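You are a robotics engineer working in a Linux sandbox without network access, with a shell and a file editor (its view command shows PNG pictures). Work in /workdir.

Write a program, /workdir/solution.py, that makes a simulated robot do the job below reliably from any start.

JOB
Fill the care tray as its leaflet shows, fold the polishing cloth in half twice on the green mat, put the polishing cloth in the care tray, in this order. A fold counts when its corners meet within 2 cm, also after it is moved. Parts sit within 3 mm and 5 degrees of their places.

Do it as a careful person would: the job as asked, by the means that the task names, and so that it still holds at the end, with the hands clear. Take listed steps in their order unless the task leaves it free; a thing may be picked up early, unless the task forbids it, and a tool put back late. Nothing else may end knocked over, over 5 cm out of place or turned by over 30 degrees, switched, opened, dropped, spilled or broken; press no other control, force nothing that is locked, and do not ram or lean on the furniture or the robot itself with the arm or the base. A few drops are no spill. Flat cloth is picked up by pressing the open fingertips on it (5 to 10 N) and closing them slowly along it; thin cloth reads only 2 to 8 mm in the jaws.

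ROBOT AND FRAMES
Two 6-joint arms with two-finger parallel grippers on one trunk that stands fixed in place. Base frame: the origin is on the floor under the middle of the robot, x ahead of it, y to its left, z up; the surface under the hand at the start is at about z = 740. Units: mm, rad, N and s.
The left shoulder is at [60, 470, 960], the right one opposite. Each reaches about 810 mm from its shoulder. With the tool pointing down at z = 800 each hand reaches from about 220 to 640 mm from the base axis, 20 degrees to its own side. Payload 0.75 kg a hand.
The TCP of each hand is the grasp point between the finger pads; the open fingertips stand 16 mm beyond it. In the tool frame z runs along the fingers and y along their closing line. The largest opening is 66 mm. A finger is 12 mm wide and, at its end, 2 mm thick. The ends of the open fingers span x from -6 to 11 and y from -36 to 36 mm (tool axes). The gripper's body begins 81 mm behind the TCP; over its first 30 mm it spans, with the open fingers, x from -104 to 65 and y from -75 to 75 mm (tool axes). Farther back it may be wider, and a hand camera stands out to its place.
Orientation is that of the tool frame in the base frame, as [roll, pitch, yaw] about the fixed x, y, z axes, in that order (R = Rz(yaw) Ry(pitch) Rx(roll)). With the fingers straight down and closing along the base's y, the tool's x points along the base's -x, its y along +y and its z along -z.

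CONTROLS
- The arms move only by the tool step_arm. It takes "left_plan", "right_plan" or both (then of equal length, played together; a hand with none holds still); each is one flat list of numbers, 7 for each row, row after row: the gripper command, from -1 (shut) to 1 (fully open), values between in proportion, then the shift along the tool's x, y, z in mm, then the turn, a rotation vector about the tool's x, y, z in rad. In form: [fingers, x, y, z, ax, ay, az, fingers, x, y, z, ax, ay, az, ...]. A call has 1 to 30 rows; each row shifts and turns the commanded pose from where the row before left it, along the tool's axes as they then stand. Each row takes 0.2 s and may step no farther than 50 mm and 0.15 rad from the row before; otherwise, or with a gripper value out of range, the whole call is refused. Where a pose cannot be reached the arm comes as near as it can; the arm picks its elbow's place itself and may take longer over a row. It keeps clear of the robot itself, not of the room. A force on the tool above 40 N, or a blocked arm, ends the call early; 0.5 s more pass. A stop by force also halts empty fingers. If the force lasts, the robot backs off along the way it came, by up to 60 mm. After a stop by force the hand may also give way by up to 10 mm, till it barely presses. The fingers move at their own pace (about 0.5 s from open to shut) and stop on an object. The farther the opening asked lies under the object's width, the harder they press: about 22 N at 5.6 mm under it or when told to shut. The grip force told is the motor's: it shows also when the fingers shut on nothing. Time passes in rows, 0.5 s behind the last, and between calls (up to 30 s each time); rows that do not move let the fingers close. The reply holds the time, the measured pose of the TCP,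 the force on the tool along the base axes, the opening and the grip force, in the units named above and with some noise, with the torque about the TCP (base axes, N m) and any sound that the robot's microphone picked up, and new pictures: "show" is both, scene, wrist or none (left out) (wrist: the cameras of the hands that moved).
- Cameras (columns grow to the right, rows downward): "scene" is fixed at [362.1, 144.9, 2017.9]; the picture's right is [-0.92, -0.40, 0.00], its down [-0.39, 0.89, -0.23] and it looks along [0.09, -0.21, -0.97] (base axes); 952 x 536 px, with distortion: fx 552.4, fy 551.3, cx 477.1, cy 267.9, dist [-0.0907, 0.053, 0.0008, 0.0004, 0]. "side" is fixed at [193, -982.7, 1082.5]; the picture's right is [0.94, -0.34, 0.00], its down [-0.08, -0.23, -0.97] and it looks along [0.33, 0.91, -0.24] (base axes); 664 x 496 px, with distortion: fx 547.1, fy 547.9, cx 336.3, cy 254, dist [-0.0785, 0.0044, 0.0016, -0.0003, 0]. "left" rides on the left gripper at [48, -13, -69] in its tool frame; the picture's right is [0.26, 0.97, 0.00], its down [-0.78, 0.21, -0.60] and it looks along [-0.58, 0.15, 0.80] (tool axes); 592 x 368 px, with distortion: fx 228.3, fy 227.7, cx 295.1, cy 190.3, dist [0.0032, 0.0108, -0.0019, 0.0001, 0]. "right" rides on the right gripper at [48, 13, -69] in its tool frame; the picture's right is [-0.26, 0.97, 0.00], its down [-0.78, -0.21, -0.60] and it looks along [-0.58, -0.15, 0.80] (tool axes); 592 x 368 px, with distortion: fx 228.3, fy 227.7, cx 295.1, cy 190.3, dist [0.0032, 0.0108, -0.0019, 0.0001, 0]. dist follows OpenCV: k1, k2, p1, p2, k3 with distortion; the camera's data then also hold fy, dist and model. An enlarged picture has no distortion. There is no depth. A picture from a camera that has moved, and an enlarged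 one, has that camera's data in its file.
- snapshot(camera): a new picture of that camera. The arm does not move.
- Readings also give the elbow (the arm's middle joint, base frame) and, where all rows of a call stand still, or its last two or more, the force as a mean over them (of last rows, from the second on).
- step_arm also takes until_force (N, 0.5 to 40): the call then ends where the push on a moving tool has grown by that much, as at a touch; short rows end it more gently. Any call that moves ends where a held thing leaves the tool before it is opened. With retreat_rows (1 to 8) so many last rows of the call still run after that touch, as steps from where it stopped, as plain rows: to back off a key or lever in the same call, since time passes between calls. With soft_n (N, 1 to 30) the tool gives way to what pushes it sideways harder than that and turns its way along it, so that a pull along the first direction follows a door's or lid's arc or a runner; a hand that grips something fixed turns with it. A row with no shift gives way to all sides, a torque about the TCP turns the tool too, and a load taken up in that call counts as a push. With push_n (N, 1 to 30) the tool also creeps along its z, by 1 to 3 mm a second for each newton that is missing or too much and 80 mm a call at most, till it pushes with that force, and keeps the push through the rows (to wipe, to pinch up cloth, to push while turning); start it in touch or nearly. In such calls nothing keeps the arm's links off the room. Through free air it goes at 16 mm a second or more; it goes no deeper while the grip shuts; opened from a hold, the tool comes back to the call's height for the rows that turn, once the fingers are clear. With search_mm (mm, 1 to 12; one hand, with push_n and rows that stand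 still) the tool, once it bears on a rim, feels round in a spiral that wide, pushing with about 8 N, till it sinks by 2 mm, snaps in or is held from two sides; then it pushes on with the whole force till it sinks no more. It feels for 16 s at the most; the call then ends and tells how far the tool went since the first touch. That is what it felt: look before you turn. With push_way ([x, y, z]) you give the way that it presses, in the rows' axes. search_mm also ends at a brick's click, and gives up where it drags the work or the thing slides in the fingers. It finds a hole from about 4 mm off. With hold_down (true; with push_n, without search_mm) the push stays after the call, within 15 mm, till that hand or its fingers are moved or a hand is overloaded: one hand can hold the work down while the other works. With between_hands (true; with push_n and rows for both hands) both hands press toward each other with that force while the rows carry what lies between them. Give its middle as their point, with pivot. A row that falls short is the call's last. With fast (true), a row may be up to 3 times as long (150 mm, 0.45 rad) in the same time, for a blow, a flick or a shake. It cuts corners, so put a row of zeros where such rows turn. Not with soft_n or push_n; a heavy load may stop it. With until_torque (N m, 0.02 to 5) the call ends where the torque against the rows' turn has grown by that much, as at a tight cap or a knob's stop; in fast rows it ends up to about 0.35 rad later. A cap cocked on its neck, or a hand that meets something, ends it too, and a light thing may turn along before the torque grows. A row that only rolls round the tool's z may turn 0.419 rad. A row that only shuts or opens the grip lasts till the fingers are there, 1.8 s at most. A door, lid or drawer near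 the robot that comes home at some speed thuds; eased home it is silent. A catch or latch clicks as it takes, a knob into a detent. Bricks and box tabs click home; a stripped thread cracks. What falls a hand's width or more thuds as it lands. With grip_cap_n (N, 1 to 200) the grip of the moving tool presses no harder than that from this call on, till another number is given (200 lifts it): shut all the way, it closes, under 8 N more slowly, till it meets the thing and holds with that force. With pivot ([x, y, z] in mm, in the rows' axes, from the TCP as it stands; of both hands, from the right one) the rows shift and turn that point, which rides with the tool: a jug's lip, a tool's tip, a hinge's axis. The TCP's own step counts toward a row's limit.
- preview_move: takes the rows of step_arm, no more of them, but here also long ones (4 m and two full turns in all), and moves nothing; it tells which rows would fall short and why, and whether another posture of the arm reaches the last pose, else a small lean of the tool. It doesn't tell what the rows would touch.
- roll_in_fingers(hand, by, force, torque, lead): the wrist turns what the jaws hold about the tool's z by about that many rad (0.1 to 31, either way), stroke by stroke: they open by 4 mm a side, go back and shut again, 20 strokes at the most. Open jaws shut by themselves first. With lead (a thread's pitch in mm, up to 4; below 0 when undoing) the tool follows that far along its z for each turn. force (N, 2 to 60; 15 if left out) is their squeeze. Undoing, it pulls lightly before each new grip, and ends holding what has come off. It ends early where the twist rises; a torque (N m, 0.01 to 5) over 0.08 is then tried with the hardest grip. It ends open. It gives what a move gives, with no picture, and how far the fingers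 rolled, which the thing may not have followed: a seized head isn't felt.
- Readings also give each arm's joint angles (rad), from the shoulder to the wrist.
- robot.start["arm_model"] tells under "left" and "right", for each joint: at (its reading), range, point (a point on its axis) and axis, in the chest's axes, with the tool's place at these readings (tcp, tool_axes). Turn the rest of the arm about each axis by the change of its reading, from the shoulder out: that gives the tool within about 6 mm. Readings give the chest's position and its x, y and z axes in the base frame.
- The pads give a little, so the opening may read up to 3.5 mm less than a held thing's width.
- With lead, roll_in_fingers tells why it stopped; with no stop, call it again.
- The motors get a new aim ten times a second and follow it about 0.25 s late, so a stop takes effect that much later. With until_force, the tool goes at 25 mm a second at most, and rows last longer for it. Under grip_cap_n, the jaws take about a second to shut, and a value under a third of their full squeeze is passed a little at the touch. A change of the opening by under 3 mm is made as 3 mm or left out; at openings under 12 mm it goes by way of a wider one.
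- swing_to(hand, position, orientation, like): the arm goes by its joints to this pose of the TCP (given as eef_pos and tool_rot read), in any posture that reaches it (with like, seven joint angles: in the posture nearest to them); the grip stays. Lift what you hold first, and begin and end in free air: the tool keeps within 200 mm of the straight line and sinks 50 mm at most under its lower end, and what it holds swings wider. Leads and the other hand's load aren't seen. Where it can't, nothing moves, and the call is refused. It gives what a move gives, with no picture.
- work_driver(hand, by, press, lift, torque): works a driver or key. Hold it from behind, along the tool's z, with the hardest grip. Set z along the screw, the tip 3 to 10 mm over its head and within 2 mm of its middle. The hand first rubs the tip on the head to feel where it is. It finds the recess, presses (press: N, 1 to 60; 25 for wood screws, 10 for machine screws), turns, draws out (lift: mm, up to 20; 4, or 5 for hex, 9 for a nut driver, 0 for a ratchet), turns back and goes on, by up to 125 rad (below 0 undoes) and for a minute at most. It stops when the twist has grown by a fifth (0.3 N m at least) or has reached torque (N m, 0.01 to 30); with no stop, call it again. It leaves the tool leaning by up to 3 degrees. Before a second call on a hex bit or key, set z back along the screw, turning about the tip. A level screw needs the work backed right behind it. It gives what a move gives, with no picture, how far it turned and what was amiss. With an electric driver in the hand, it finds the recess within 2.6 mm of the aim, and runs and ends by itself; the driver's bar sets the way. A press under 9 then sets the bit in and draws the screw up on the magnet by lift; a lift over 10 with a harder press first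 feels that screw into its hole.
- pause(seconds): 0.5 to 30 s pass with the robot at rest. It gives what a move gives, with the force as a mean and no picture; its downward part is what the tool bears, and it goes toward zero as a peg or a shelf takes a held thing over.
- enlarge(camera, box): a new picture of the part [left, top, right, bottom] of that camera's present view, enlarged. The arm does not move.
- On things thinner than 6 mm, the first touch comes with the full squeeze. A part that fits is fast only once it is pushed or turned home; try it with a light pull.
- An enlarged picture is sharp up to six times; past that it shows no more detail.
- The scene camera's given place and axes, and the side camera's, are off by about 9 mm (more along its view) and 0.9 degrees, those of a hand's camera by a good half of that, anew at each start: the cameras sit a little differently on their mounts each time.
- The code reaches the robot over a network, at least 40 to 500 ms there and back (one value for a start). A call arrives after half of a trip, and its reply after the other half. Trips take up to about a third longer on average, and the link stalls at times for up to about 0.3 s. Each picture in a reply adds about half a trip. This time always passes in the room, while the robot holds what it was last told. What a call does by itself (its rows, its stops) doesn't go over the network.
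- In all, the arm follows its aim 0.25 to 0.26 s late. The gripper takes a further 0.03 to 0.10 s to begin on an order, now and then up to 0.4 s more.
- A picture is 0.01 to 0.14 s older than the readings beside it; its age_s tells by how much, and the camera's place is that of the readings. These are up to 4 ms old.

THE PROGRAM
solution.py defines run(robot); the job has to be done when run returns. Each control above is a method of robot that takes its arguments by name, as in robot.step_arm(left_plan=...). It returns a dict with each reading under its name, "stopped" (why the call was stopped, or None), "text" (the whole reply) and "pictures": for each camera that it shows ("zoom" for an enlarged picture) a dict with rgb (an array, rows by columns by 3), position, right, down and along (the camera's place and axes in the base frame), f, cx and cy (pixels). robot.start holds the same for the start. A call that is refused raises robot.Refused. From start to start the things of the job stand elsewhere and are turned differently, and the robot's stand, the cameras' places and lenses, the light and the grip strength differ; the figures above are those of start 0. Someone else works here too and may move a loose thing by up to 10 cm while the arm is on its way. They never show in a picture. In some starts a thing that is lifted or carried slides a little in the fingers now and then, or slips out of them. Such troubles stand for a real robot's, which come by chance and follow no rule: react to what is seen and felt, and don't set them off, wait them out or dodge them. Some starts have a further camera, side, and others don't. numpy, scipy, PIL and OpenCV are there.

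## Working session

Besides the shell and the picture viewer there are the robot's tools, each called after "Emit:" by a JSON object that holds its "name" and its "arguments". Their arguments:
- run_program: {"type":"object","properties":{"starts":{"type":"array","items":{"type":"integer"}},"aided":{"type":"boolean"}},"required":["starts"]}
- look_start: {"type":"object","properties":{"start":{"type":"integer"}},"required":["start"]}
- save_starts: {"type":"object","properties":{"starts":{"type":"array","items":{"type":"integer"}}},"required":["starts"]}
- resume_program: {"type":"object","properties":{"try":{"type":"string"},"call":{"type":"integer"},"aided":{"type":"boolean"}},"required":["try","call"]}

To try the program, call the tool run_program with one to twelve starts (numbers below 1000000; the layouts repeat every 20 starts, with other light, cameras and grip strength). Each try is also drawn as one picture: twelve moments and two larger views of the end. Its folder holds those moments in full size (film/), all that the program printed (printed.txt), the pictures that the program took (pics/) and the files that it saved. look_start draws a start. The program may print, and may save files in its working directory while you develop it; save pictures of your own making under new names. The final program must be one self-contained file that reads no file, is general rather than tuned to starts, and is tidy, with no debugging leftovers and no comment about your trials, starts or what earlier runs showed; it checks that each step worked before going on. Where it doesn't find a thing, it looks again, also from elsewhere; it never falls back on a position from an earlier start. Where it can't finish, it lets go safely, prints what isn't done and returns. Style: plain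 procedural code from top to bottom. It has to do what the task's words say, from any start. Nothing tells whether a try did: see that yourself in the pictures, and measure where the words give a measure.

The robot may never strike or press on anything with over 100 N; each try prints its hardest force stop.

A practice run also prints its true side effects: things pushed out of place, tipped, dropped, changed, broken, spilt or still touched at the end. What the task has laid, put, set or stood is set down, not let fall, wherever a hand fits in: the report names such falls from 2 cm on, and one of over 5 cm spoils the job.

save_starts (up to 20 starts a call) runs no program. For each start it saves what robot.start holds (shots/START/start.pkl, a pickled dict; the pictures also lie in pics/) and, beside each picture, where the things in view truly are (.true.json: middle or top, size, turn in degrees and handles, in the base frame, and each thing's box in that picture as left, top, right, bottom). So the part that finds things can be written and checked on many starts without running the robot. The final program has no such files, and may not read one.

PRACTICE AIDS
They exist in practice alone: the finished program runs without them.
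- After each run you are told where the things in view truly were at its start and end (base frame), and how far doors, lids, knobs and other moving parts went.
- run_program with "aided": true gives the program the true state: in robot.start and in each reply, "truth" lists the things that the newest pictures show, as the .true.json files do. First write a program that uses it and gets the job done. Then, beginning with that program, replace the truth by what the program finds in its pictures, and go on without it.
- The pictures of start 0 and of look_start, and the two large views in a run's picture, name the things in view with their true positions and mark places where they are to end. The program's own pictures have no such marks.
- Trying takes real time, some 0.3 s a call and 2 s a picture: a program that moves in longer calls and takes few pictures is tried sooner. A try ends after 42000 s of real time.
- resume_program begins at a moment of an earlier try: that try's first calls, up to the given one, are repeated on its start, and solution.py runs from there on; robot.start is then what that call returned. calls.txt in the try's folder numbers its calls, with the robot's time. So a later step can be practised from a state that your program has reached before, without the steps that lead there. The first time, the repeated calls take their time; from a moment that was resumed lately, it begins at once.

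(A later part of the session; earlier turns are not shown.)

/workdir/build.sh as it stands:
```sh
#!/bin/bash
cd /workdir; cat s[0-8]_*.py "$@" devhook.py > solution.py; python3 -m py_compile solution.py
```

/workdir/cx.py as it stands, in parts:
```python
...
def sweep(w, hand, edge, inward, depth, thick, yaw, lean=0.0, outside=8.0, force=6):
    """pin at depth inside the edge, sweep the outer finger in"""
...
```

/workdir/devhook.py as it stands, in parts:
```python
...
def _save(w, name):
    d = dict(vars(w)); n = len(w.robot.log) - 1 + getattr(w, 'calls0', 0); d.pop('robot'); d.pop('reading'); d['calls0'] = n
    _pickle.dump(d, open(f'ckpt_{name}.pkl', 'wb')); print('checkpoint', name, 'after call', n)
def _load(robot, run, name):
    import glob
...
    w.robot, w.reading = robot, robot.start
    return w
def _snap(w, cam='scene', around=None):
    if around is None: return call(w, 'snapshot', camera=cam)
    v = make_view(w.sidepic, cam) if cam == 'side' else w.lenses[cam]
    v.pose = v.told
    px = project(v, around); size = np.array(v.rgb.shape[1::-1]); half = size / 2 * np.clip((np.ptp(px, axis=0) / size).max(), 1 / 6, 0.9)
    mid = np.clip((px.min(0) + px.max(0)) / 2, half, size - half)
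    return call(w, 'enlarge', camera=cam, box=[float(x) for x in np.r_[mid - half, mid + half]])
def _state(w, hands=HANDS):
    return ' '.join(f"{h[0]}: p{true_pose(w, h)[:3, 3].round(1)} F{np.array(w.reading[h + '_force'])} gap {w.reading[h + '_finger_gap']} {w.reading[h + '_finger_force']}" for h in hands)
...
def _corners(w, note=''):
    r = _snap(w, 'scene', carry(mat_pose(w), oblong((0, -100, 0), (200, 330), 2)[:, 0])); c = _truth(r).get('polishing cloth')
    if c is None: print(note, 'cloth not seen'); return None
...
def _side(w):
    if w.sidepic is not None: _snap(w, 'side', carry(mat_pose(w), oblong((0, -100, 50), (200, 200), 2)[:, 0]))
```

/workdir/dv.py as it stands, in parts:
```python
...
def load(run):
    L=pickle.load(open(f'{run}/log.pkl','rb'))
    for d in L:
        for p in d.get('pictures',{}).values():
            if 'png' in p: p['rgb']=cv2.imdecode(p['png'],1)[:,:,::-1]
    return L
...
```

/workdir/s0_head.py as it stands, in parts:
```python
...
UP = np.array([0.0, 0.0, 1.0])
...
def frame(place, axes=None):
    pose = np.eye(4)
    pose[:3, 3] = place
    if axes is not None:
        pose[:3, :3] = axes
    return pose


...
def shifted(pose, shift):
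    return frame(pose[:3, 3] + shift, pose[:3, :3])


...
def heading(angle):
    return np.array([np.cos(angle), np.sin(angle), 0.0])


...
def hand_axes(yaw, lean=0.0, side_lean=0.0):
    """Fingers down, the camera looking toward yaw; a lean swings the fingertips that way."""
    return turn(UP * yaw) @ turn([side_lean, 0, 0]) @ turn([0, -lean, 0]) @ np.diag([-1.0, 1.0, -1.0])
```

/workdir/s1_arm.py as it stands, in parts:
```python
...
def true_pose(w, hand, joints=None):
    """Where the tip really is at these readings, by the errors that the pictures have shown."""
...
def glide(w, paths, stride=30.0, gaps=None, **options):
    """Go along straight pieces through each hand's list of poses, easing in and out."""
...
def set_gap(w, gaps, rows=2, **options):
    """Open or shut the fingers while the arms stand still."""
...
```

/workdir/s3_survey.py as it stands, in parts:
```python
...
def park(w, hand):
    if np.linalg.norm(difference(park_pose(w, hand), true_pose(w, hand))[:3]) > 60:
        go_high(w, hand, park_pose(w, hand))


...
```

```bash
cd /workdir && cat s0_head.py s1_arm.py
```

```text
"""Fill the care tray, fold the polishing cloth twice and lay it in the tray.

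Lengths are in mm. A pose is a 4 x 4 matrix in the base frame. A hand's pose is that of its
tip frame: the tool's axes, with the origin midway between the two fingertips.
"""
from types import SimpleNamespace

import cv2
import numpy as np
from scipy import ndimage
from scipy.spatial.transform import Rotation

HANDS = ("left", "right")
SIDE = {"left": 1, "right": -1}
UP = np.array([0.0, 0.0, 1.0])

# The robot.
TIP = np.array([3.8, 0.0, 16.0])            # the tip frame's origin, from the TCP
OPEN = 66.0
MOVING_JOINTS = [0, 1, 3, 4, 5, 6]
FRICTION = np.radians([0.2, 0.68, 0.35, 0.2, 0.2, 0.2])   # how far a joint trails its aim
DROOP = np.radians([0.0, 0.5, 0.6, 0.5, 0.5, 0.0])           # its sag for a lever of 300 mm

# The bench. Heights count from the bench top, places in the tray from the tray's middle.
BENCH_Z = 740.0
MAT_HALF, MAT_TOP = (175.0, 180.0), 2.0
TRAY_HALF, TRAY_TOP, TRAY_FLOOR, INSERT_TOP = (165.0, 106.0), 30.0, 4.0, 22.0
BAY_MIDDLE = (56.0, 0.0)
CLEARANCE = 0.7

# The parts, in the leaflet's order. Round ones are stacks of (colour, from height, to height,
# lower radius, upper radius); the sticks are boxes. "hole" is the place shown on the leaflet.
PEN_BODY = ("black", 0, 61, 8, 8)
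PARTS = {
    "polish tin": dict(hole=(-121, 66), foot=25, height=36,
                       stack=[("green", 0, 27, 25, 25), ("metal", 27, 36, 25.5, 25.5)]),
    "oil bottle": dict(hole=(-73, 20), foot=16, height=88,
                       stack=[("amber", 0, 60, 16, 16), ("amber", 60, 72, 16, 9), ("white", 72, 88, 10, 10)]),
    "wax brush": dict(hole=(-136, 4), foot=12, height=82,
                      stack=[("wood", 0, 43, 12, 11.5), ("metal", 43, 55, 11, 11), ("black", 55, 82, 10, 13)]),
    "beech pen": dict(hole=(-69, -35), foot=8, height=96, stack=[PEN_BODY, ("beech", 61, 96, 8.5, 8.5)]),
    "white pen": dict(hole=(-69, -80), foot=8, height=96, stack=[PEN_BODY, ("white", 61, 96, 8.5, 8.5)]),
    "beech stick": dict(hole=(-124, -36), box=(8, 12), height=60, colour="beech"),
    "white stick": dict(hole=(-124, -80), box=(8, 12), height=60, colour="white"),
}

# Where the unknowns lie in the vector that the pictures refine.
MAT, TRAY, SCENE = slice(0, 4), slice(4, 7), slice(7, 13)
ARM = {"left": slice(13, 37), "right": slice(37, 61)}
UNKNOWNS = 61
SLACK_SPREAD = np.r_[[0.5] * 3, np.radians([0.12] * 3)]


class Stuck(Exception):
    """The job cannot go on."""


# ---------------------------------------------------------------- geometry

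def turn(vector):
    return cv2.Rodrigues(np.asarray(vector, float))[0]


def turn_of(matrix):
    return Rotation.from_matrix(matrix).as_rotvec()


def frame(place, axes=None):
    pose = np.eye(4)
    pose[:3, 3] = place
    if axes is not None:
        pose[:3, :3] = axes
    return pose


def carry(pose, points):
    return np.asarray(points, float) @ pose[:3, :3].T + pose[:3, 3]


def shifted(pose, shift):
    return frame(pose[:3, 3] + shift, pose[:3, :3])


def nudged(pose, twist):
    return frame(pose[:3, 3] + twist[:3], turn(twist[3:]) @ pose[:3, :3])


def difference(pose, start):
    return np.r_[pose[:3, 3] - start[:3, 3], turn_of(pose[:3, :3] @ start[:3, :3].T)]


def heading(angle):
    return np.array([np.cos(angle), np.sin(angle), 0.0])


def bearing(vector):
    return np.arctan2(vector[1], vector[0])


def wrap(angle, period=2 * np.pi):
    return (angle + period / 2) % period - period / 2


def unit(vectors):
    return vectors / (np.linalg.norm(vectors, axis=-1, keepdims=True) + 1e-12)


def squared_up(matrix):
    u, _, v = np.linalg.svd(matrix)
    return u @ v


def hand_axes(yaw, lean=0.0, side_lean=0.0):
    """Fingers down, the camera looking toward yaw; a lean swings the fingertips that way."""
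    return turn(UP * yaw) @ turn([side_lean, 0, 0]) @ turn([0, -lean, 0]) @ np.diag([-1.0, 1.0, -1.0])


# ---------------------------------------------------------------- the arms

def make_arm(start, hand):
    model = start["arm_model"][hand]
    chest = frame(start["chest position"], squared_up(np.array(start["chest axes"]).T))
    tool = chest @ frame(model["tcp"], squared_up(np.array(model["tool_axes"]).T))
    points = carry(chest, model["point"])[MOVING_JOINTS]
    return SimpleNamespace(
        at=np.array(model["at"])[MOVING_JOINTS], limits=np.array(model["range"])[MOVING_JOINTS],
        points=points, axes=unit(np.array(model["axis"])[MOVING_JOINTS] @ chest[:3, :3].T),
        tip=tool @ frame(TIP), shoulder=points[1], lead=np.zeros(6), gap=OPEN, lens=None, last_look=None)


def chain(arm, joints):
    """The tip's pose at these joint angles, with each joint's point and axis."""
    pose, points, axes = np.eye(4), [], []
    for point, axis, angle in zip(arm.points, arm.axes, joints - arm.at):
        points.append(carry(pose, point))
        axes.append(pose[:3, :3] @ axis)
        rotation = turn(axis * angle)
        pose = pose @ frame(point - rotation @ point, rotation)
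    return pose @ arm.tip, np.array(points), np.array(axes)


def joint_twists(pose, points, axes):
    return np.vstack([np.cross(axes, pose[:3, 3] - points).T, axes.T])


def levers(pose, points, axes):
    """The lever of the weight about each joint, in units of 300 mm."""
    weights = np.array([points[4]] * 3 + [pose[:3, 3]] * 3)
    return (np.cross(weights - points, -UP) * axes).sum(1) / 300


def solve_joints(arm, goal, joints, true_pose=None):
    scale = np.array([1, 1, 1, 200, 200, 200.0])
    for _ in range(25):
        pose, points, axes = chain(arm, joints)
        error = difference(goal, true_pose(joints) if true_pose else pose) * scale
        if np.abs(error).max() < 0.01:
            break
        twists = joint_twists(pose, points, axes) * scale[:, None]
        step = np.linalg.solve(twists.T @ twists + 25 * np.eye(6), twists.T @ error)
        joints = joints + step * min(1, 0.4 / np.abs(step).max())
    return joints


def read_pose(w, hand):
    axes = Rotation.from_euler("xyz", w.reading[hand + "_tool_rot"]).as_matrix()
    return frame(w.reading[hand + "_eef_pos"], axes) @ frame(TIP)


def read_joints(w, hand):
    return solve_joints(w.arms[hand], read_pose(w, hand), np.array(w.reading[hand + "_joint angles"])[MOVING_JOINTS])


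def true_pose(w, hand, joints=None):
    """Where the tip really is at these readings, by the errors that the pictures have shown."""
    arm, errors = w.arms[hand], w.state[ARM[hand]]
    joints = read_joints(w, hand) if joints is None else joints
    bend = np.r_[0, errors[6:8], 0, errors[8], 0] * levers(*chain(arm, joints))
    pose = shifted(chain(arm, joints + errors[:6] + bend)[0], errors[9:12])
    return nudged(pose @ nudged(np.eye(4), errors[12:18]), errors[18:24])


def error_twists(w, hand, joints):
    """How the tip's true pose changes with each of that arm's errors."""
    pose, points, axes = chain(w.arms[hand], joints)
    twists = joint_twists(pose, points, axes)
    bends = (twists * levers(pose, points, axes))[:, [1, 2, 4]]
    return np.hstack([twists, bends, np.eye(6)[:, :3], np.kron(np.eye(2), pose[:3, :3]), np.eye(6)])


def within_reach(w, hand, pose, spare=12.0):
    """Whether the arm gets there elbow up, unstretched, with its wrist bent and inside its range."""
    arm = w.arms[hand]
    upper, fore, tool = np.linalg.norm(np.diff(np.vstack([arm.points[[1, 2, 4]], arm.tip[:3, 3]]), axis=0), axis=1)
    to_wrist = pose[:3, 3] - tool * pose[:3, 2] - arm.shoulder
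    span, out = np.linalg.norm(to_wrist), heading(bearing(to_wrist))
    if not 190 < span < upper + fore - spare or to_wrist @ out < 150:
        return False
    slope = np.arcsin(to_wrist[2] / span) - np.arccos((span ** 2 + fore ** 2 - upper ** 2) / (2 * span * fore))
    forearm = out * np.cos(slope) + UP * np.sin(slope)
    hinge = np.cross(forearm, pose[:3, 2])
    bend = np.arccos(forearm @ pose[:3, 2])
    return 0.3 < bend < 1.9 and unit(hinge) @ np.cross(UP, out) > 0 and unit(hinge) @ pose[:3, 1] > -0.88


def call(w, control, **arguments):
    reply = getattr(w.robot, control)(**arguments)
    if "left_eef_pos" in reply:
        w.reading = reply
    return reply


def aim_of(arm, joints, lead):
    """The TCP pose to ask for so that the soft joints come to rest at these angles."""
    return chain(arm, joints + lead - DROOP * levers(*chain(arm, joints)))[0] @ frame(-TIP)


def plan_rows(w, hand, poses, gaps):
    """Rows that lead the tip through these true poses, and the joint angles aimed at last."""
    arm, joints, rows = w.arms[hand], read_joints(w, hand), []
    lead = arm.lead
    aim = aim_of(arm, joints, lead)
    for pose, gap in zip(poses, gaps):
        following = solve_joints(arm, pose, joints, lambda angles: true_pose(w, hand, angles))
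        lead = np.clip(lead + 2.5 * (following - joints), -FRICTION, FRICTION)
        step = np.linalg.inv(aim) @ aim_of(arm, following, lead)
        shift, rotation = step[:3, 3], turn_of(step[:3, :3])
        share = min(1, 49 / (np.linalg.norm(shift) + 1e-9), 0.148 / (np.linalg.norm(rotation) + 1e-9))
        rows += [2 * gap / OPEN - 1, *(shift * share), *(rotation * share)]
        aim, joints = aim @ frame(shift * share, turn(rotation * share)), following
    return [float(value) for value in rows], joints + lead


def play(w, tracks, gaps=None, **options):
    """Move through the poses of each hand's track, one a row. Returns why it stopped, or None."""
    count = len(next(iter(tracks.values())))
    gaps = {hand: np.broadcast_to((gaps or {}).get(hand, w.arms[hand].gap), count) for hand in tracks}
    for first in range(0, count, 30):
        plans = {hand: plan_rows(w, hand, tracks[hand][first:first + 30], gaps[hand][first:first + 30])
                 for hand in tracks}
        reply = call(w, "step_arm", show="none", **{hand + "_plan": plans[hand][0] for hand in plans}, **options)
        for hand, (_, aimed) in plans.items():
            w.arms[hand].lead = np.clip(aimed - read_joints(w, hand), -FRICTION, FRICTION)
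            w.arms[hand].gap = float(gaps[hand][first:first + 30][-1])
        if reply["stopped"]:
            return reply["stopped"]
    return None


def glide(w, paths, stride=30.0, gaps=None, **options):
    """Go along straight pieces through each hand's list of poses, easing in and out."""
    paths = {hand: [true_pose(w, hand)] + list(poses) for hand, poses in paths.items()}
    steps = {hand: [difference(b, a) for a, b in zip(poses, poses[1:])] for hand, poses in paths.items()}
    lengths = np.max([[max(np.linalg.norm(step[:3]) / stride, np.linalg.norm(step[3:]) / 0.1, 1e-6) for step in own]
                      for own in steps.values()], axis=0)
    marks = np.r_[0, np.cumsum(lengths)]
    pace = np.ones(int(np.ceil(marks[-1])) + (2 if marks[-1] > 1.5 else 0))
    pace[[0, -1]] = 0.4
    along = np.cumsum(pace) / pace.sum() * marks[-1]
    pieces = np.clip(np.searchsorted(marks, along) - 1, 0, len(lengths) - 1)
    tracks = {hand: [nudged(paths[hand][k], steps[hand][k] * (s - marks[k]) / lengths[k]) for k, s in zip(pieces, along)]
              for hand in paths}
    return play(w, tracks, gaps, **options)


def settle(w, goals, within=0.5, point=(0, 0, 0), tries=8):
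    """Repeat small corrections till the given point of each hand is that near its goal."""
    for _ in range(tries):
        misses = [np.linalg.norm(carry(true_pose(w, hand), point) - carry(goal, point)) for hand, goal in goals.items()]
        if max(misses) < within or glide(w, {hand: [goal] for hand, goal in goals.items()}):
            break


def set_gap(w, gaps, rows=2, **options):
    """Open or shut the fingers while the arms stand still."""
    plans = {}
    for hand, gap in gaps.items():
        series = np.broadcast_to(gap, max(rows, np.size(gap)))
        plans[hand + "_plan"] = [float(v) for value in series for v in (2 * value / OPEN - 1, 0, 0, 0, 0, 0, 0)]
        w.arms[hand].gap = float(series[-1])
    return call(w, "step_arm", show="none", **plans, **options)["stopped"]


def park_pose(w, hand):
    return frame(w.arms[hand].shoulder + [200, 110 * SIDE[hand], 30], hand_axes(0.0))
```

```bash
cd /workdir && cat s2_eye.py s3_survey.py
```

```text
# ---------------------------------------------------------------- cameras

def make_view(picture, name):
    """A picture with its lens, in log colours. Its pose has the axes right, down and along."""
    axes = squared_up(np.array([picture["right"], picture["down"], picture["along"]]).T)
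    rgb = np.ascontiguousarray(picture["rgb"][:, :, :3])
    return SimpleNamespace(
        name=name, told=frame(picture["position"], axes), pose=None, joints=None,
        focal=np.array([picture["f"], picture.get("fy", picture["f"])]), centre=np.array([picture["cx"], picture["cy"]]),
        dist=np.array(picture.get("dist", np.zeros(5)), float), rgb=rgb, hidden=np.zeros(rgb.shape[:2], bool),
        log=np.log(cv2.GaussianBlur(rgb.astype(np.float32), (0, 0), 0.7) + 12))


def project(view, points):
    local = (np.asarray(points, float) - view.pose[:3, 3]) @ view.pose[:3, :3]
    x, y = np.moveaxis(local[..., :2] / np.maximum(local[..., 2:], 1e-3), -1, 0)
    k1, k2, p1, p2, k3 = view.dist
    r = np.minimum(x * x + y * y, 4)
    stretch = 1 + r * (k1 + r * (k2 + r * k3))
    bent = [x * stretch + 2 * p1 * x * y + p2 * (r + 2 * x * x), y * stretch + 2 * p2 * x * y + p1 * (r + 2 * y * y)]
    return np.stack(bent, -1) * view.focal + view.centre


def sample(image, pixels):
    """The image's values at these pixels; NaN outside it."""
    flat = np.clip(pixels, -9, 9999).astype(np.float32).reshape(-1, 2)
    padded = np.resize(flat, (len(flat) // 1000 + 1, 1000, 2))
    values = cv2.remap(image.astype(np.float32, copy=False), padded, None, cv2.INTER_LINEAR,
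                       borderMode=cv2.BORDER_CONSTANT, borderValue=(np.nan,) * 4)
    return values.reshape((-1,) + image.shape[2:])[:len(flat)].reshape(pixels.shape[:-1] + image.shape[2:])


def hide(view, points, margin=2):
    """Mark the pixels that a convex body with these corners covers."""
    local = (points - view.pose[:3, 3]) @ view.pose[:3, :3]
    near, far = points[local[:, 2] < 5], points[local[:, 2] >= 5]
    if len(far) < 3:
        return
    share = (local[local[:, 2] >= 5, 2] - 5)[:, None] / (local[local[:, 2] >= 5, 2][:, None] - local[local[:, 2] < 5, 2])
    cut = (far[:, None] + share[..., None] * (near - far[:, None])).reshape(-1, 3)
    outline = cv2.convexHull(np.clip(project(view, np.vstack([far, cut])), -2e4, 2e4).round().astype(np.int32))
    mask = cv2.fillConvexPoly(np.zeros(view.hidden.shape, np.uint8), outline, 1)
    view.hidden |= cv2.dilate(mask, np.ones((2 * margin + 1,) * 2, np.uint8)) > 0


def finger_blocks(gap):
    """The corners of the convex pieces of both fingers, in the tip frame."""
    levels = [(0, -5, 5, 0, 2), (-43, -22, 15, 4.5, 23), (-52, -26, 21, 5, 27), (-64, -30, 24, 6, 27), (-97, -25, 15, 8, 27)]
    rings = [np.array([(x, gap / 2 + y, z) for x in level[:2] for y in level[2:]]) for z, *level in levels]
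    return [np.vstack(pair) * [1, side, 1] for side in (1, -1) for pair in zip(rings, rings[1:])]


def place_view(w, view):
    if view.name == "scene":
        view.pose = nudged(view.told, w.state[SCENE])
    else:
        view.pose = true_pose(w, view.name, view.joints) @ w.arms[view.name].lens


def loosen(w, hand, kept):
    """Keep only this share of the arm's passing error, which the model of its joints leaves out."""
    slack = np.arange(UNKNOWNS)[ARM[hand]][18:]
    w.state[slack] *= kept
    w.spread[slack] *= kept
    w.spread[:, slack] *= kept
    w.spread[slack, slack] += (1 - kept ** 2) * SLACK_SPREAD ** 2


def look(w, name, around=None):
    """A new picture from that camera; enlarged on the points `around`, if given."""
    if around is None:
        view = make_view(call(w, "snapshot", camera=name)["pictures"][name], name)
    else:
        whole = w.lenses[name]
        whole.joints = None
        place_view(w, whole)
        pixels, size = project(whole, around), np.array(whole.rgb.shape[1::-1])
        half = size / 2 * np.clip((np.ptp(pixels, axis=0) / size).max(), 1 / 6, 0.9)
        middle = np.clip((pixels.min(0) + pixels.max(0)) / 2, half, size - half)
        box = [float(value) for value in np.r_[middle - half, middle + half]]
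        view = make_view(call(w, "enlarge", camera=name, box=box)["pictures"]["zoom"], name)
    if name == "scene":
        place_view(w, view)
        return view
    arm, view.joints = w.arms[name], read_joints(w, name)
    pose = chain(arm, view.joints)[0]
    if arm.last_look is not None:
        travel = difference(pose, arm.last_look)
        loosen(w, name, np.exp(-np.linalg.norm(travel[:3]) / 150 - np.linalg.norm(travel[3:]) - 0.01))
    arm.last_look = pose
    place_view(w, view)
    for block in finger_blocks(w.reading[name + "_finger_gap"]):
        hide(view, carry(view.pose @ np.linalg.inv(arm.lens), block), int(2 + view.focal[0] / 200))
    return view


# ---------------------------------------------------------------- edges
# An outline is an array of rows: a point on an edge, the way along the edge, the way inward.

def straight(start, end, inward, count):
    start, end = np.array(start, float), np.array(end, float)
    points = start + (end - start) * ((np.arange(count) + 1) / (count + 1))[:, None]
    return np.stack(np.broadcast_arrays(points, unit(end - start), np.array(inward, float)), 1)


def oblong(middle, half, count):
    corners = np.array(middle, float) + np.array([(1, 1, 0), (-1, 1, 0), (-1, -1, 0), (1, -1, 0)]) * [*half, 0]
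    return np.vstack([straight(a, b, np.cross(UP, unit(b - a)), count) for a, b in zip(corners, np.roll(corners, -1, 0))])


def ring(middle, radius, count):
    outward = np.array([heading(angle) for angle in np.arange(count) * 2 * np.pi / count])
    return np.stack([middle + radius * outward, np.cross(UP, outward), -outward], 1)


def carry_outline(pose, outline):
    return outline @ pose[:3, :3].T + np.array([1, 0, 0])[:, None] * pose[:3, 3]


def find_edges(view, shade, outline, reach, least):
    """Search across an outline for the largest rise of `shade` toward its inside.

    A shade of several channels is searched for the largest change. Returns the pixels found,
    the normals there, and which rows were found and which could be seen at all."""
    points = outline[:, 0]
    pixels = project(view, points)
    along = unit(project(view, points + 0.1 * outline[:, 1]) - pixels)
    normals = along[:, ::-1] * [-1, 1]
    normals *= np.sign(((project(view, points + 0.1 * outline[:, 2]) - pixels) * normals).sum(1))[:, None]
    width = 4 + int(min(reach, 16) / 4)
    offsets = np.arange(-int(2 * reach) - width, int(2 * reach) + width + 1) / 2
    line = pixels[:, None] + offsets[:, None] * normals[:, None]
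    masked = np.where(view.hidden.reshape(view.hidden.shape + (1,) * (shade.ndim - 2)), np.float32(np.nan), shade)
    profile = sum(sample(masked, line + k * along[:, None]) for k in (-1, 0, 1)) / 3
    taps = np.arange(-width, width + 1)
    kernel = taps * np.exp(-2.0 * (taps / width) ** 2)
    rise = np.lib.stride_tricks.sliding_window_view(profile, len(kernel), axis=1) @ (kernel / kernel[taps > 0].sum())
    rise = np.nan_to_num(np.linalg.norm(rise, axis=2) if rise.ndim == 3 else rise, nan=-9)
    rows, best = np.arange(len(points)), np.clip(rise.argmax(1), 1, rise.shape[1] - 2)
    before, peak, after = (rise[rows, best + k] for k in (-1, 0, 1))
    visible = (rise[:, rise.shape[1] // 2] > -9) & ((points - view.pose[:3, 3]) @ view.pose[:3, 2] > 20)
    found = (peak > least) & (peak >= np.maximum(before, after)) & (np.minimum(before, after) > -9)
    across = offsets[best + width] + 0.25 * (before - after) / np.minimum(before - 2 * peak + after, -1e-9) * found
    return pixels + across[:, None] * normals, normals, found, visible


def edge_slopes(view, points, normals):
    """How many pixels an edge moves across itself for each mm that its point moves."""
    pixels = project(view, points)
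    return np.stack([((project(view, points + 0.1 * axis) - pixels) * normals).sum(1) for axis in np.eye(3)], 1) * 10


def twist_slopes(slopes, points, origin):
    return np.hstack([slopes, np.cross(points - origin, slopes)])


def robust_step(slopes, misses, scale, stiffness, offset):
    """One Gauss-Newton step that gives little weight to large misses, and the new stiffness."""
    weights = 1 / (1 + (misses / scale) ** 2) ** 2 / max(scale, 0.8) ** 2
    stiffer = stiffness + slopes.T @ (slopes * weights[:, None])
    return np.linalg.solve(stiffer, slopes.T @ (weights * misses) - stiffness @ offset), stiffer


def reaches(first):
    """Search widths in pixels, shrinking from the first one."""
    return [first * 0.6 ** k for k in range(12) if first * 0.6 ** k > 3] + [3, 2]


# ---------------------------------------------------------------- calibration on mat and tray

def bench_z(w):
    return w.state[2]


def mat_pose(w):
    return frame(w.state[:3], turn(UP * w.state[3]))


def tray_pose(w):
    return frame([*w.state[4:6], bench_z(w)], turn(UP * w.state[6]))


def hole_outline(name):
    part = PARTS[name]
    middle = np.array([*part["hole"], INSERT_TOP])
    if "box" in part:
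        return oblong(middle, np.add(part["box"], CLEARANCE), 6)
    return ring(middle, part["foot"] + CLEARANCE, 12 + part["foot"])


def landmark_edges(w, view, kind, reach):
    """The found edges of the mat or of the tray's empty holes: points, pixels, normals, share found."""
    red, green, blue = np.moveaxis(view.log, -1, 0)
    if kind == "mat":
        outline = carry_outline(mat_pose(w), oblong(UP * MAT_TOP, MAT_HALF, 60))
        sight = unit(view.pose[:3, 3] - outline[:, 0])
        outline = outline[sight[:, 2] > 0.42]
        shade = np.where(red - blue > 0.25, np.float32(np.nan), green - 0.3 * red - 0.7 * blue)
    else:
        outline = carry_outline(tray_pose(w), np.vstack([hole_outline(name) for name in PARTS if name not in w.seated]))
        shade = -(red + green) / 2
    pixels, normals, found, visible = find_edges(view, shade, outline, reach, 0.05)
    return outline[found, 0], pixels[found], normals[found], visible.sum()


def calibrate(w, view, kinds, reach):
    """Refine the unknowns on one picture. Keeps them as they were if its edges do not fit."""
    before, stiffness = w.state.copy(), np.linalg.inv(w.spread)
    for width in reaches(reach):
        edges = [landmark_edges(w, view, kind, width) for kind in kinds]
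        local = [carry(np.linalg.inv(mat_pose(w) if kind == "mat" else tray_pose(w)), found[0])
                 for kind, found in zip(kinds, edges)]
        for scale in (width, width / 2, width / 3):
            rows, misses = [], []
            for kind, own, (_, pixels, normals, _) in zip(kinds, local, edges):
                pose = mat_pose(w) if kind == "mat" else tray_pose(w)
                points = carry(pose, own)
                slopes, row = edge_slopes(view, points, normals), np.zeros((len(points), UNKNOWNS))
                row[:, [0, 1, 2, 3] if kind == "mat" else [4, 5, 2, 6]] = \
                    twist_slopes(slopes, points, pose[:3, 3])[:, [0, 1, 2, 5]]
                if view.name == "scene":
                    row[:, SCENE] = -twist_slopes(slopes, points, view.pose[:3, 3])
                else:
                    tip = (view.pose @ np.linalg.inv(w.arms[view.name].lens))[:3, 3]
                    row[:, ARM[view.name]] = -twist_slopes(slopes, points, tip) @ error_twists(w, view.name, view.joints)
                rows.append(row)
                misses.append(((pixels - project(view, points)) * normals).sum(1))
            misses = np.concatenate(misses)
            step, stiffer = robust_step(np.vstack(rows), misses, scale, stiffness, w.state - before)
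            w.state = w.state + step
            place_view(w, view)
    good, visible = (np.abs(misses) < 0.9).sum(), sum(found[3] for found in edges)
    if good < 15 or good < 0.5 * visible:
        w.state = before
        place_view(w, view)
        return False
    w.spread = np.linalg.inv(stiffer)
    return True


def find_lens(w, hand):
    """Find where the hand's camera sits from the open fingertips, seen against a bright ground."""
    arm, outline = w.arms[hand], []
    for side in (1, -1):
        y = w.reading[hand + "_finger_gap"] / 2
        outline += [straight((5, y * side, 0), (-5, y * side, 0), (0, 0.3 * side, -1), 14),
                    straight((5, (y + 1.8) * side, 0), (7.6, (y + 7.6) * side, -13), (-1, 0, 0), 14),
                    straight((-5, y * side, 0), (-9.8, (y + 1.4) * side, -13), (0, side, 0), 14)]
    outline, told = np.vstack(outline), arm.lens
    view = look(w, hand, carry(true_pose(w, hand), [(x, y, 0) for x in (-22, 22) for y in (-50, 50)]))
    view.hidden[:] = False
    view.pose = told
    shade = np.exp(view.log[..., 0]) / -255
    shifts = np.mgrid[-12:13:1.5, -12:13:1.5, -12:13:1.5].reshape(3, -1).T
    inward = unit(np.cross(outline[:, 0] - told[:3, 3], outline[:, 1]))
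    inward *= 1.2 * np.sign((inward * outline[:, 2]).sum(1))[:, None]
    contrast = np.nan_to_num(sample(shade, project(view, outline[:, 0] + inward - shifts[:, None]))
                             - sample(shade, project(view, outline[:, 0] - inward - shifts[:, None])))
    view.pose = shifted(told, shifts[np.minimum(contrast, 0.3).sum(1).argmax()])
    stiffness = np.diag(1 / np.r_[[5.0] * 3, np.radians([0.35] * 3)] ** 2)
    for width in reaches(9):
        pixels, normals, found, _ = find_edges(view, shade, outline, width, 0.08)
        points, pixels, normals = outline[found, 0], pixels[found], normals[found]
        for scale in (width, width / 2):
            misses = ((pixels - project(view, points)) * normals).sum(1)
            slopes = -twist_slopes(edge_slopes(view, points, normals), points, view.pose[:3, 3])
            view.pose = nudged(view.pose, robust_step(slopes, misses, scale, stiffness, difference(view.pose, told))[0])
    if (np.abs(misses) < 1).sum() < 0.7 * len(outline):
        return False
    arm.lens = view.pose
    return True


# ---------------------------------------------------------------- finding the bench

def begin(robot):
    """Everything that the program knows: the arms, the cameras, and the unknowns with their spread."""
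    start = robot.start
    w = SimpleNamespace(robot=robot, reading=start, arms={hand: make_arm(start, hand) for hand in HANDS},
                        lenses={name: make_view(start["pictures"][name], name) for name in ("scene",) + HANDS},
                        state=np.zeros(UNKNOWNS), seated=[], parts={})
    arm_spread = np.r_[np.radians([1.2, 1.0, 1.0, 2.0, 2.0, 2.0, 0.4, 0.4, 0.4]), [1.5] * 6, np.radians([0.5] * 3), SLACK_SPREAD]
    w.spread = np.diag(np.r_[40, 40, 2, 0.1, 40, 40, 0.1, [8] * 3, np.radians([0.8] * 3), arm_spread, arm_spread] ** 2)
    w.state[2] = BENCH_Z
    for hand in HANDS:
        w.arms[hand].lens = np.linalg.inv(read_pose(w, hand)) @ w.lenses[hand].told
    return w


def ground_grid(middle, half, step, height):
    """Points of a level grid: rows run along x, columns along y."""
    xs, ys = (np.arange(-half[k], half[k] + step / 2, step) + middle[k] for k in (0, 1))
    return np.stack(np.broadcast_arrays(xs[:, None], ys[None], float(height)), -1)


def colours_at(view, points):
    """Log colours at these points; NaN where they are hidden or out of the picture."""
    return sample(np.where(view.hidden[..., None], np.float32(np.nan), view.log), project(view, points))


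def is_yellow(colours):
    red, green, blue = np.moveaxis(colours, -1, 0)
    return (green - blue > 0.42) & (np.abs(red - green - 0.1) < 0.2) & (green - blue > 2.2 * (red - green))


def largest_patch(mask):
    labels, count = ndimage.label(mask)
    return labels == 1 + np.bincount(labels.ravel())[1:].argmax() if count else mask


def find_mat(w, view):
    grid = ground_grid((500, 0), (400, 700), 4, bench_z(w))
    colours = colours_at(view, grid)
    red, green, blue = np.moveaxis(ndimage.uniform_filter(np.nan_to_num(colours), (3, 3, 1)), -1, 0)
    patch = 2 * green - red - blue > 0.17
    patch = largest_patch(ndimage.binary_opening(ndimage.binary_closing(patch, iterations=2), iterations=5))
    if patch.sum() * 16 < 2.8 * np.prod(MAT_HALF):
        return False
    middle, _, angle = cv2.minAreaRect(grid[patch][:, :2].astype(np.float32))
    w.state[[0, 1, 3]] = *middle, wrap(np.radians(angle), np.pi / 2)
    return calibrate(w, view, ["mat"], 8)


def find_tray(w, view):
    """Match the tray's red rim, tan insert and white bay, then fit its holes in an enlarged picture."""
    step, best = 4, (0, None, None)
    grid = ground_grid((480, -250), (450, 650), step, bench_z(w) + INSERT_TOP)
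    red, green, blue = np.moveaxis(np.nan_to_num(colours_at(view, grid)), -1, 0)
    seen = np.stack([red - green > 0.24, (red - blue > 0.25) & (red - green < 0.27) & (green - blue < 0.55),
                     (np.abs(red - blue) < 0.22) & (green > np.median(green[green > 0]) + 0.5)], -1).astype(np.float32)
    local = ground_grid((0, 0), (200, 200), step, 0)
    for yaw in np.radians(np.arange(-180, 180, 5)):
        x, y, _ = np.moveaxis(local @ turn(UP * yaw), -1, 0)
        inset = np.minimum(TRAY_HALF[0] - np.abs(x), TRAY_HALF[1] - np.abs(y))
        zones = np.stack([(inset > -3) & (inset < 9), (inset > 9) & (x < -50), (inset > 14) & (x > -40)], -1)
        match = cv2.matchTemplate(seen, (zones / zones.sum((0, 1))).astype(np.float32), cv2.TM_CCORR)
        if match.max() > best[0]:
            best = match.max(), np.add(np.unravel_index(match.argmax(), match.shape), len(local) // 2), yaw
    if best[0] < 1.7:
        return False
    w.state[4:7] = *grid[tuple(best[1])][:2], best[2]
    w.spread[TRAY], w.spread[:, TRAY] = 0, 0
    w.spread[TRAY, TRAY] = np.diag([8.0, 8.0, 0.06]) ** 2
    close = look(w, "scene", carry(tray_pose(w), oblong((-100, 0, INSERT_TOP), (85, 125), 2)[:, 0]))
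    return calibrate(w, close, ["holes"], 8 * close.focal[0] / np.linalg.norm(close.pose[:3, 3] - tray_pose(w)[:3, 3]))


def go_high(w, hand, goal, height=170.0, stride=40.0):
    """Go to a pose by way of free air above the things on the bench."""
    here, level = true_pose(w, hand), bench_z(w) + height
    path = [shifted(pose, UP * (level - pose[2, 3])) for pose in (here, goal) if pose[2, 3] < level - 5]
    return glide(w, {hand: path + [goal]}, stride)


def park(w, hand):
    if np.linalg.norm(difference(park_pose(w, hand), true_pose(w, hand))[:3]) > 60:
        go_high(w, hand, park_pose(w, hand))


def calibrate_arm(w, hand):
    """Look at the fingertips over the cloth, then at the mat and tray from several postures."""
    side, arm = SIDE[hand], w.arms[hand]

    def over_mat(x, y, height, yaw, lean, side_lean=0):
        axes = hand_axes(*np.radians([-side * yaw, lean, side * side_lean]))
        return frame(carry(mat_pose(w), (x, side * y, height)), axes)

    for x, y, lean in [(-80, 40, 12), (-60, 60, 22), (-110, 20, 25), (-90, 80, 30), (-100, 0, 35)]:
        if within_reach(w, hand, over_mat(x, y, 90, 35, lean)):
            go_high(w, hand, over_mat(x, y, 90, 35, lean))
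            if find_lens(w, hand):
                break
    else:
        raise Stuck(f"the {hand} fingertips could not be made out")
    postures = [(-170, 90, 150, 0, 0), (-140, 40, 110, 50, 15), (-170, 110, 210, -20, 10, 10), (-110, 200, 150, 80, 0),
                (-190, 260, 170, 25, -5, -10), (-60, 300, 160, 120, -5), (-40, 200, 170, 35, 22), (-200, 330, 150, 55, 8),
                (-150, 230, 150, -15, 0), (-10, 330, 190, 75, 5, -15)]
    fitted = 0
    for posture in postures:
        if within_reach(w, hand, over_mat(*posture)):
            go_high(w, hand, over_mat(*posture), 140)
            kinds = ["mat", "holes"] if hand == "right" and fitted >= 2 else ["mat"]
            fitted += calibrate(w, look(w, hand), kinds, [36, 14, 8, 5][min(fitted, 3)])
    if fitted < 4:
        raise Stuck(f"the {hand} camera could not make out the mat")


def survey(w):
    glide(w, {hand: [park_pose(w, hand)] for hand in HANDS}, 45, {hand: OPEN for hand in HANDS})
    for finder, thing in ((find_mat, "green mat"), (find_tray, "care tray")):
        for attempt in range(4):
            if finder(w, look(w, "scene")):
                break
            aside = np.array([-40.0, 40.0, 20.0]) * (attempt + 1)
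            glide(w, {hand: [shifted(park_pose(w, hand), aside * [1, SIDE[hand], 1])] for hand in HANDS})
        else:
            raise Stuck(f"the {thing} was not found")
    for hand in HANDS:
        calibrate_arm(w, hand)
        park(w, hand)
```

```bash
cd /workdir && cat devhook.py replay.py cx.py c7.py c8.py t2.py last.sh
```

```text
# ================================================================ development only
import pickle as _pickle, time as _time, traceback as _tb
np.set_printoptions(precision=2, suppress=True, linewidth=170)
class _Logger:
    def __init__(s, robot):
        s._r = robot; s.start = robot.start; s.Refused = robot.Refused; s.log = [('start', {}, s._pack(robot.start))]
    def _pack(s, r):
        d = dict(r); d['pictures'] = {}
        for c, p in (r.get('pictures') or {}).items():
            p = dict(p); p['png'] = cv2.imencode('.png', p.pop('rgb')[:, :, ::-1], [cv2.IMWRITE_PNG_COMPRESSION, 1])[1]; d['pictures'][c] = p
        return d
    def __getattr__(s, name):
        def f(**kw):
            r = getattr(s._r, name)(**kw)
            if r.get('stopped') and 'as was asked' not in r['stopped']: print('   !!', r['stopped'][:70])
            s.log.append((name, kw, s._pack(r))); return r
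        return f
def _truth(r): return {t['name'].replace('touch up ', '').replace('filler ', '') + ('_top' if 'top' in t else ''): t for t in r.get('truth', [])}
_run = run
def run(robot):
    if getattr(robot, 'replaying', False) is True: return _run(robot)
    lg = _Logger(robot); t = _time.process_time()
    try: _run(lg)
    except Exception: _tb.print_exc()
    finally:
        _pickle.dump(lg.log, open('log.pkl', 'wb')); print('cpu', round(_time.process_time() - t, 1))
def _save(w, name):
    d = dict(vars(w)); n = len(w.robot.log) - 1 + getattr(w, 'calls0', 0); d.pop('robot'); d.pop('reading'); d['calls0'] = n
    _pickle.dump(d, open(f'ckpt_{name}.pkl', 'wb')); print('checkpoint', name, 'after call', n)
def _load(robot, run, name):
    import glob
    w = SimpleNamespace(**_pickle.load(open(glob.glob(f'/workdir/runs/{run}/ckpt_{name}.pkl')[0], 'rb')))
    w.robot, w.reading = robot, robot.start
    return w
def _snap(w, cam='scene', around=None):
    if around is None: return call(w, 'snapshot', camera=cam)
    v = make_view(w.sidepic, cam) if cam == 'side' else w.lenses[cam]
    v.pose = v.told
    px = project(v, around); size = np.array(v.rgb.shape[1::-1]); half = size / 2 * np.clip((np.ptp(px, axis=0) / size).max(), 1 / 6, 0.9)
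    mid = np.clip((px.min(0) + px.max(0)) / 2, half, size - half)
    return call(w, 'enlarge', camera=cam, box=[float(x) for x in np.r_[mid - half, mid + half]])
def _state(w, hands=HANDS):
    return ' '.join(f"{h[0]}: p{true_pose(w, h)[:3, 3].round(1)} F{np.array(w.reading[h + '_force'])} gap {w.reading[h + '_finger_gap']} {w.reading[h + '_finger_force']}" for h in hands)
def _mine(w, r, p):
    m = _truth(r).get('green mat_top'); w.true_mat = m['top'] if m else w.true_mat
    return carry(mat_pose(w), np.array(p, float) - w.true_mat + [0, 0, 2])
def _corners(w, note=''):
    r = _snap(w, 'scene', carry(mat_pose(w), oblong((0, -100, 0), (200, 330), 2)[:, 0])); c = _truth(r).get('polishing cloth')
    if c is None: print(note, 'cloth not seen'); return None
    C = _mine(w, r, c['own_corners']); w.hull = _mine(w, r, c['corners']); print(note, C.round().astype(int).tolist(), 'hull', w.hull[:, :2].round().astype(int).tolist(), c['top_z'], c['lies_open']); return C
def _side(w):
    if w.sidepic is not None: _snap(w, 'side', carry(mat_pose(w), oblong((0, -100, 50), (200, 200), 2)[:, 0]))
import pickle, cv2, numpy as np, importlib.util, glob
from montage import montage
np.set_printoptions(precision=2, suppress=True, linewidth=170)
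class End(BaseException): pass
def rundir(r): return r if isinstance(r,str) else glob.glob(f'/workdir/runs/{r:03d}_*')[0]
def unpack(r):
    r=dict(r); r['pictures']={c:dict(p,rgb=cv2.imdecode(p['png'],1)[:,:,::-1].copy()) for c,p in r['pictures'].items()}; return r
class Replay:
    replaying=True
    class Refused(Exception): pass
    def __init__(s,run):
        s.log=pickle.load(open(rundir(run)+'/log.pkl','rb')); s.start=unpack(s.log[0][2]); s.i=0
    def __getattr__(s,name):
        def f(**kw):
            s.i+=1
            if s.i>=len(s.log) or s.log[s.i][0]!=name: raise End(f'diverged at {s.i}: {name}')
            return unpack(s.log[s.i][2])
        return f
def module(path='/workdir/solution.py'):
    spec=importlib.util.spec_from_file_location('sol',path); m=importlib.util.module_from_spec(spec); spec.loader.exec_module(m); return m
def draw(im,pts,col=(0,0,255),r=1):
    for u in np.reshape(pts,(-1,2)):
        if np.isfinite(u).all() and abs(u).max()<1e4: cv2.circle(im,(int(round(u[0]*16)),int(round(u[1]*16))),int(r*16),col,-1,cv2.LINE_AA,4)
    return im
def bgr(view): return view.rgb[:,:,::-1].copy()

def pinch(w, hand, spot, axes, opening, force=6):
    go_high(w, hand, frame(spot + UP * 25, axes), 130)
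    set_gap(w, {hand: opening})
    glide(w, {hand: [frame(spot + UP * 8, axes)]}, 10)
    print(bool(glide(w, {hand: [frame(spot - UP * 10, axes)]}, 3, until_force=3)), _state(w, [hand]))
    gaps = np.r_[[opening] * 5, np.arange(opening - 3.5, 0, -3.5), 0, 0, 0]
    print(set_gap(w, {hand: gaps}, push_n=force, push_way=[float(v) for v in -axes[2]]), _state(w, [hand]))

def sweep(w, hand, edge, inward, depth, thick, yaw, lean=0.0, outside=8.0, force=6):
    """pin at depth inside the edge, sweep the outer finger in"""
    G = depth + outside
    base = hand_axes(yaw, lean); axis = np.cross(inward, UP)
    def pose(g, lift=0.0):
        tilt = np.arcsin(min(0.3, thick / max(g, 1)))
        R = turn(axis * tilt)
        pin = np.r_[(edge + inward * depth)[:2], bench_z(w) + MAT_TOP + thick + lift]
        return frame(pin - R @ inward * g / 2, R @ base)
    go_high(w, hand, pose(G, 30), 130); set_gap(w, {hand: G})
    glide(w, {hand: [pose(G, 12)]}, 10)
    print(bool(glide(w, {hand: [pose(G, -10)]}, 3, until_force=3)), _state(w, [hand]))
    dz = true_pose(w, hand)[2, 3] - pose(G)[2, 3]
    gaps = np.r_[[G] * 4, np.arange(G - 3.5, 0, -3.5), 0, 0, 0]
    print(play(w, {hand: [pose(max(g, 6), dz) for g in gaps]}, {hand: gaps}, push_n=force, push_way=[float(v) for v in -base[2]]), _state(w, [hand]))
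    return base

def run(robot):
    w = _load(robot, '014_start12', 'fold1')
    hand = 'right'
    edge = np.array([395, -167, 743.]); inward = heading(np.radians(93))
    axes = sweep(w, hand, edge, inward, 44, 3.5, np.radians(3))
    _snap(w, hand); _side(w); _corners(w, 'pinched')
    here = true_pose(w, hand)
    for y, z in ((20, 60), (90, 120), (160, 70), (215, 15)):
        print(glide(w, {hand: [frame(here[:3, 3] + inward * y + UP * z, hand_axes(np.radians(3), 0, np.radians(y / 12)))]}, 12), _state(w, [hand]))
        _side(w)
    _snap(w, hand); _corners(w, 'down')
    set_gap(w, {hand: np.linspace(8, 60, 6)}); _side(w)
    park(w, hand); _side(w)
    _corners(w, 'end'); _save(w, 'fold2')

def fold1(w, C, G=56, off=2):
    NL, NR, FR, FL = C
    inset, grips = 22, {}
    mids = {'left': (NL + FL) / 2, 'right': (NR + FR) / 2}
    across = unit(mids['left'] - mids['right']); ahead = np.cross(across, UP)
    for hand in HANDS:
        spot = mids[hand] - SIDE[hand] * across * inset + ahead * off
        axes = hand_axes(bearing(-SIDE[hand] * across), np.radians(20))
        pinch(w, hand, spot, axes, G, 7)
        grips[hand] = true_pose(w, hand)
    half = np.linalg.norm(grips['left'][:3, 3] - grips['right'][:3, 3]) / 2 + 8
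    def pose(h, x, z, tilt, y=-15):
        return frame(carry(mat_pose(w), (x, y + SIDE[h] * half, z)), turn([0, -np.radians(tilt), 0]) @ hand_axes(-SIDE[h] * np.pi / 2, np.radians(20)))
    glide(w, {h: [shifted(grips[h], UP * 90), pose(h, 20, 160, 0)] for h in HANDS}, 15); call(w, 'pause', seconds=0.5)
    r = _snap(w, 'side', carry(mat_pose(w), oblong((0, -100, 100), (120, 100), 2)[:, 0]))
    C = _mine(w, r, _truth(r)['polishing cloth']['own_corners'])
    print('hang', [(true_pose(w, h)[2, 3] - C[k, 2]).round() for h, k in (('left', 0), ('left', 3), ('right', 1), ('right', 2))])
    _save(w, 'hang')
    glide(w, {h: [pose(h, 0, 125, 10), pose(h, -60, 75, 30), pose(h, -110, 30, 40), pose(h, -140, 12, 40)] for h in HANDS}, 12)
    _side(w)
    set_gap(w, {h: np.linspace(8, 44, 4) for h in HANDS}); _side(w)
    glide(w, {h: [pose(h, -160, 60, 40), pose(h, -160, 150, 0)] for h in HANDS}, 15)
    glide(w, {h: [park_pose(w, h)] for h in HANDS})
    _side(w); return _corners(w, 'fold1')

def run(robot):
    w = _load(robot, '009_start12', 'survey')
    C = np.array([[329, 104, 743], [344, -174, 743], [630, -144, 743], [617, 112, 743.]])
    fold1(w, C); _save(w, 'fold1')

def run(robot):
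    w = begin(robot); w.sidepic = robot.start['pictures'].get('side')
    survey(w)
    print('mat', w.state[:3], np.degrees(w.state[3]), 'tray', w.state[4:6], np.degrees(w.state[6]))
    _save(w, 'survey')
#!/bin/bash
# montage of the last N pictures of the newest run
cd /workdir; d=$(ls -d runs/* | tail -1); python3 - "$d" "${1:-12}" "${2:-3}" <<'PY'
import sys,glob,cv2
from montage import montage
fs=[f for f in sorted(glob.glob(sys.argv[1]+'/pics/*.png'),key=lambda f:int(f.split('/')[-1].split('_')[0])) if '/000_' not in f][-int(sys.argv[2]):]
import numpy as np
ims=[]
for f in fs:
    im=cv2.imread(f); s=min(520/im.shape[1],350/im.shape[0]); ims.append(cv2.resize(im,None,fx=s,fy=s,interpolation=cv2.INTER_AREA))
montage(ims,int(sys.argv[3]),'v/a.png')
PY
```

View /workdir/start0/pics/000_scene.png

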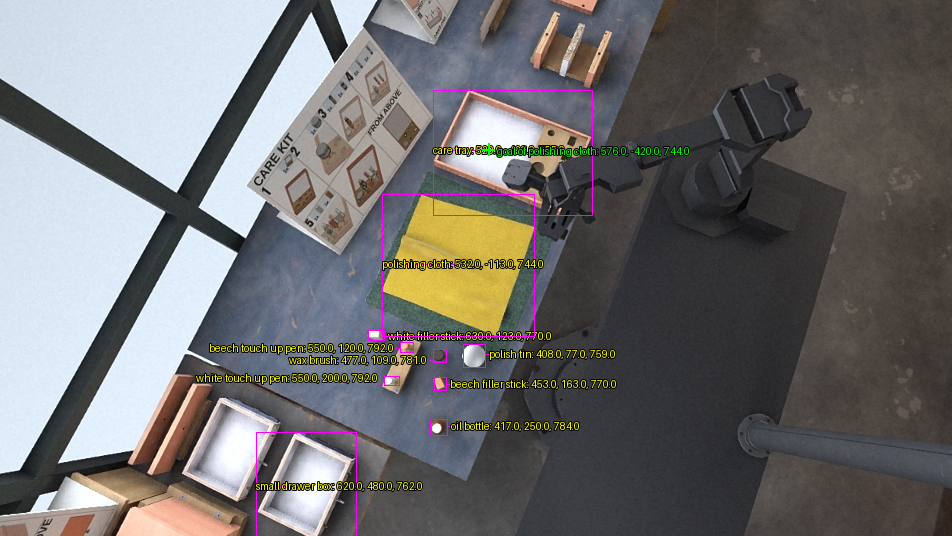

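```bash
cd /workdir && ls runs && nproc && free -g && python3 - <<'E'
import json
t=json.load(open('shots/0/pics/'+sorted(f for f in __import__('os').listdir('shots/0/pics') if 'scene' in f and 'true' in f)[0]))
for x in t['things']: print({k:v for k,v in x.items()})
E
```

```text
002_start0
003_start2
004_start2
005_start5
006_start2
007_start2
008_start2
009_start0
009_start12
010_start12
011_start12
012_start12
013_start12
014_start12
015_start12
016_start12
017_start12
018_start12
019_start12
2
               total        used        free      shared  buff/cache   available
Mem:               3           0           3           0           0           3
Swap:              0           0           0
{'name': 'polish tin', 'centre': [408.0, 77.0, 759.0], 'size': [51.0, 51.0, 36.0], 'yaw': 51.0, 'tilt': 3, 'foot_top_z': [739.0, 779.0], 'box': [463, 344, 485, 367]}
{'name': 'oil bottle', 'centre': [417.0, 250.0, 784.0], 'size': [32.0, 32.0, 88.0], 'yaw': 156.0, 'tilt': 0, 'foot_top_z': [740.0, 828.0], 'box': [430, 419, 447, 435]}
{'name': 'wax brush', 'centre': [477.0, 109.0, 781.0], 'size': [27.0, 27.0, 82.0], 'yaw': 90.0, 'tilt': 0, 'foot_top_z': [740.0, 822.0], 'box': [433, 349, 446, 362]}
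{'name': 'beech touch up pen', 'centre': [550.0, 120.0, 792.0], 'size': [17.0, 17.0, 96.0], 'yaw': -90.0, 'tilt': 0, 'foot_top_z': [744.0, 840.0], 'box': [400, 342, 413, 352]}
{'name': 'white touch up pen', 'centre': [550.0, 200.0, 792.0], 'size': [17.0, 17.0, 96.0], 'yaw': -90.0, 'tilt': 0, 'foot_top_z': [744.0, 840.0], 'box': [384, 376, 399, 385]}
{'name': 'beech filler stick', 'centre': [453.0, 163.0, 770.0], 'size': [24.0, 16.0, 60.0], 'yaw': -41.0, 'tilt': 0, 'foot_top_z': [740.0, 800.0], 'box': [434, 377, 446, 390]}
{'name': 'white filler stick', 'centre': [630.0, 123.0, 770.0], 'size': [24.0, 16.0, 60.0], 'yaw': 21.0, 'tilt': 0, 'foot_top_z': [740.0, 800.0], 'box': [368, 330, 384, 340]}
{'name': 'polishing cloth', 'centre': [532.0, -113.0, 744.0], 'corners': [[380.0, 14.0, 743.0], [398.0, -263.0, 743.0], [683.0, -231.0, 743.0], [668.0, 24.0, 743.0]], 'top_z': 767.0, 'own_corners': [[380.0, 14.0, 743.0], [398.0, -263.0, 743.0], [683.0, -231.0, 743.0], [668.0, 24.0, 743.0]], 'lies_open': 0.94, 'box': [382, 194, 534, 336]}
{'name': 'green mat', 'top': [520.0, -115.0, 742.0], 'size': [360.0, 350.0], 'yaw': -90.0}
{'name': 'care tray', 'top': [576.0, -420.0, 744.0], 'size': [200.0, 206.0], 'yaw': -90.0}
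{'name': 'care tray', 'centre': [520.0, -420.0, 755.0], 'size': [212.0, 330.0, 30.0], 'yaw': -90.0, 'tilt': 0, 'foot_top_z': [740.0, 770.0], 'box': [433, 90, 592, 215]}
{'name': 'small drawer box', 'centre': [620.0, 480.0, 762.0], 'size': [192.0, 44.0, 160.0], 'yaw': -90.0, 'tilt': 90, 'foot_top_z': [740.0, 784.0], 'box': [256, 432, 356, 540]}
```

```bash
cd /workdir && cat > c9.py <<'E'

def run(robot):
    w = _load(robot, '019_start12', 'fold1')
    hand = 'right'
    C = _corners(w, 'begin')
    edge = np.array([395, -174, 743.]); inward = heading(np.radians(90))
    axes = sweep(w, hand, edge, inward, 28, 3.5, np.radians(0))
    _snap(w, hand); _side(w); _corners(w, 'pinched')
    here = true_pose(w, hand)
    for y, z in ((20, 60), (90, 120), (160, 80), (225, 18)):
        print(glide(w, {hand: [frame(here[:3, 3] + inward * y + UP * z, hand_axes(np.radians(0), 0, np.radians(y / 10)))]}, 12), _state(w, [hand]))
        _side(w)
    _snap(w, hand); _corners(w, 'down')
    set_gap(w, {hand: np.linspace(8, 44, 6)}); _side(w)
    glide(w, {hand: [shifted(true_pose(w, hand), UP * 80)]}, 12)
    park(w, hand); _side(w)
    _corners(w, 'end'); _save(w, 'fold2')
E
./build.sh cx.py c9.py
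```

```text
(no output)
```

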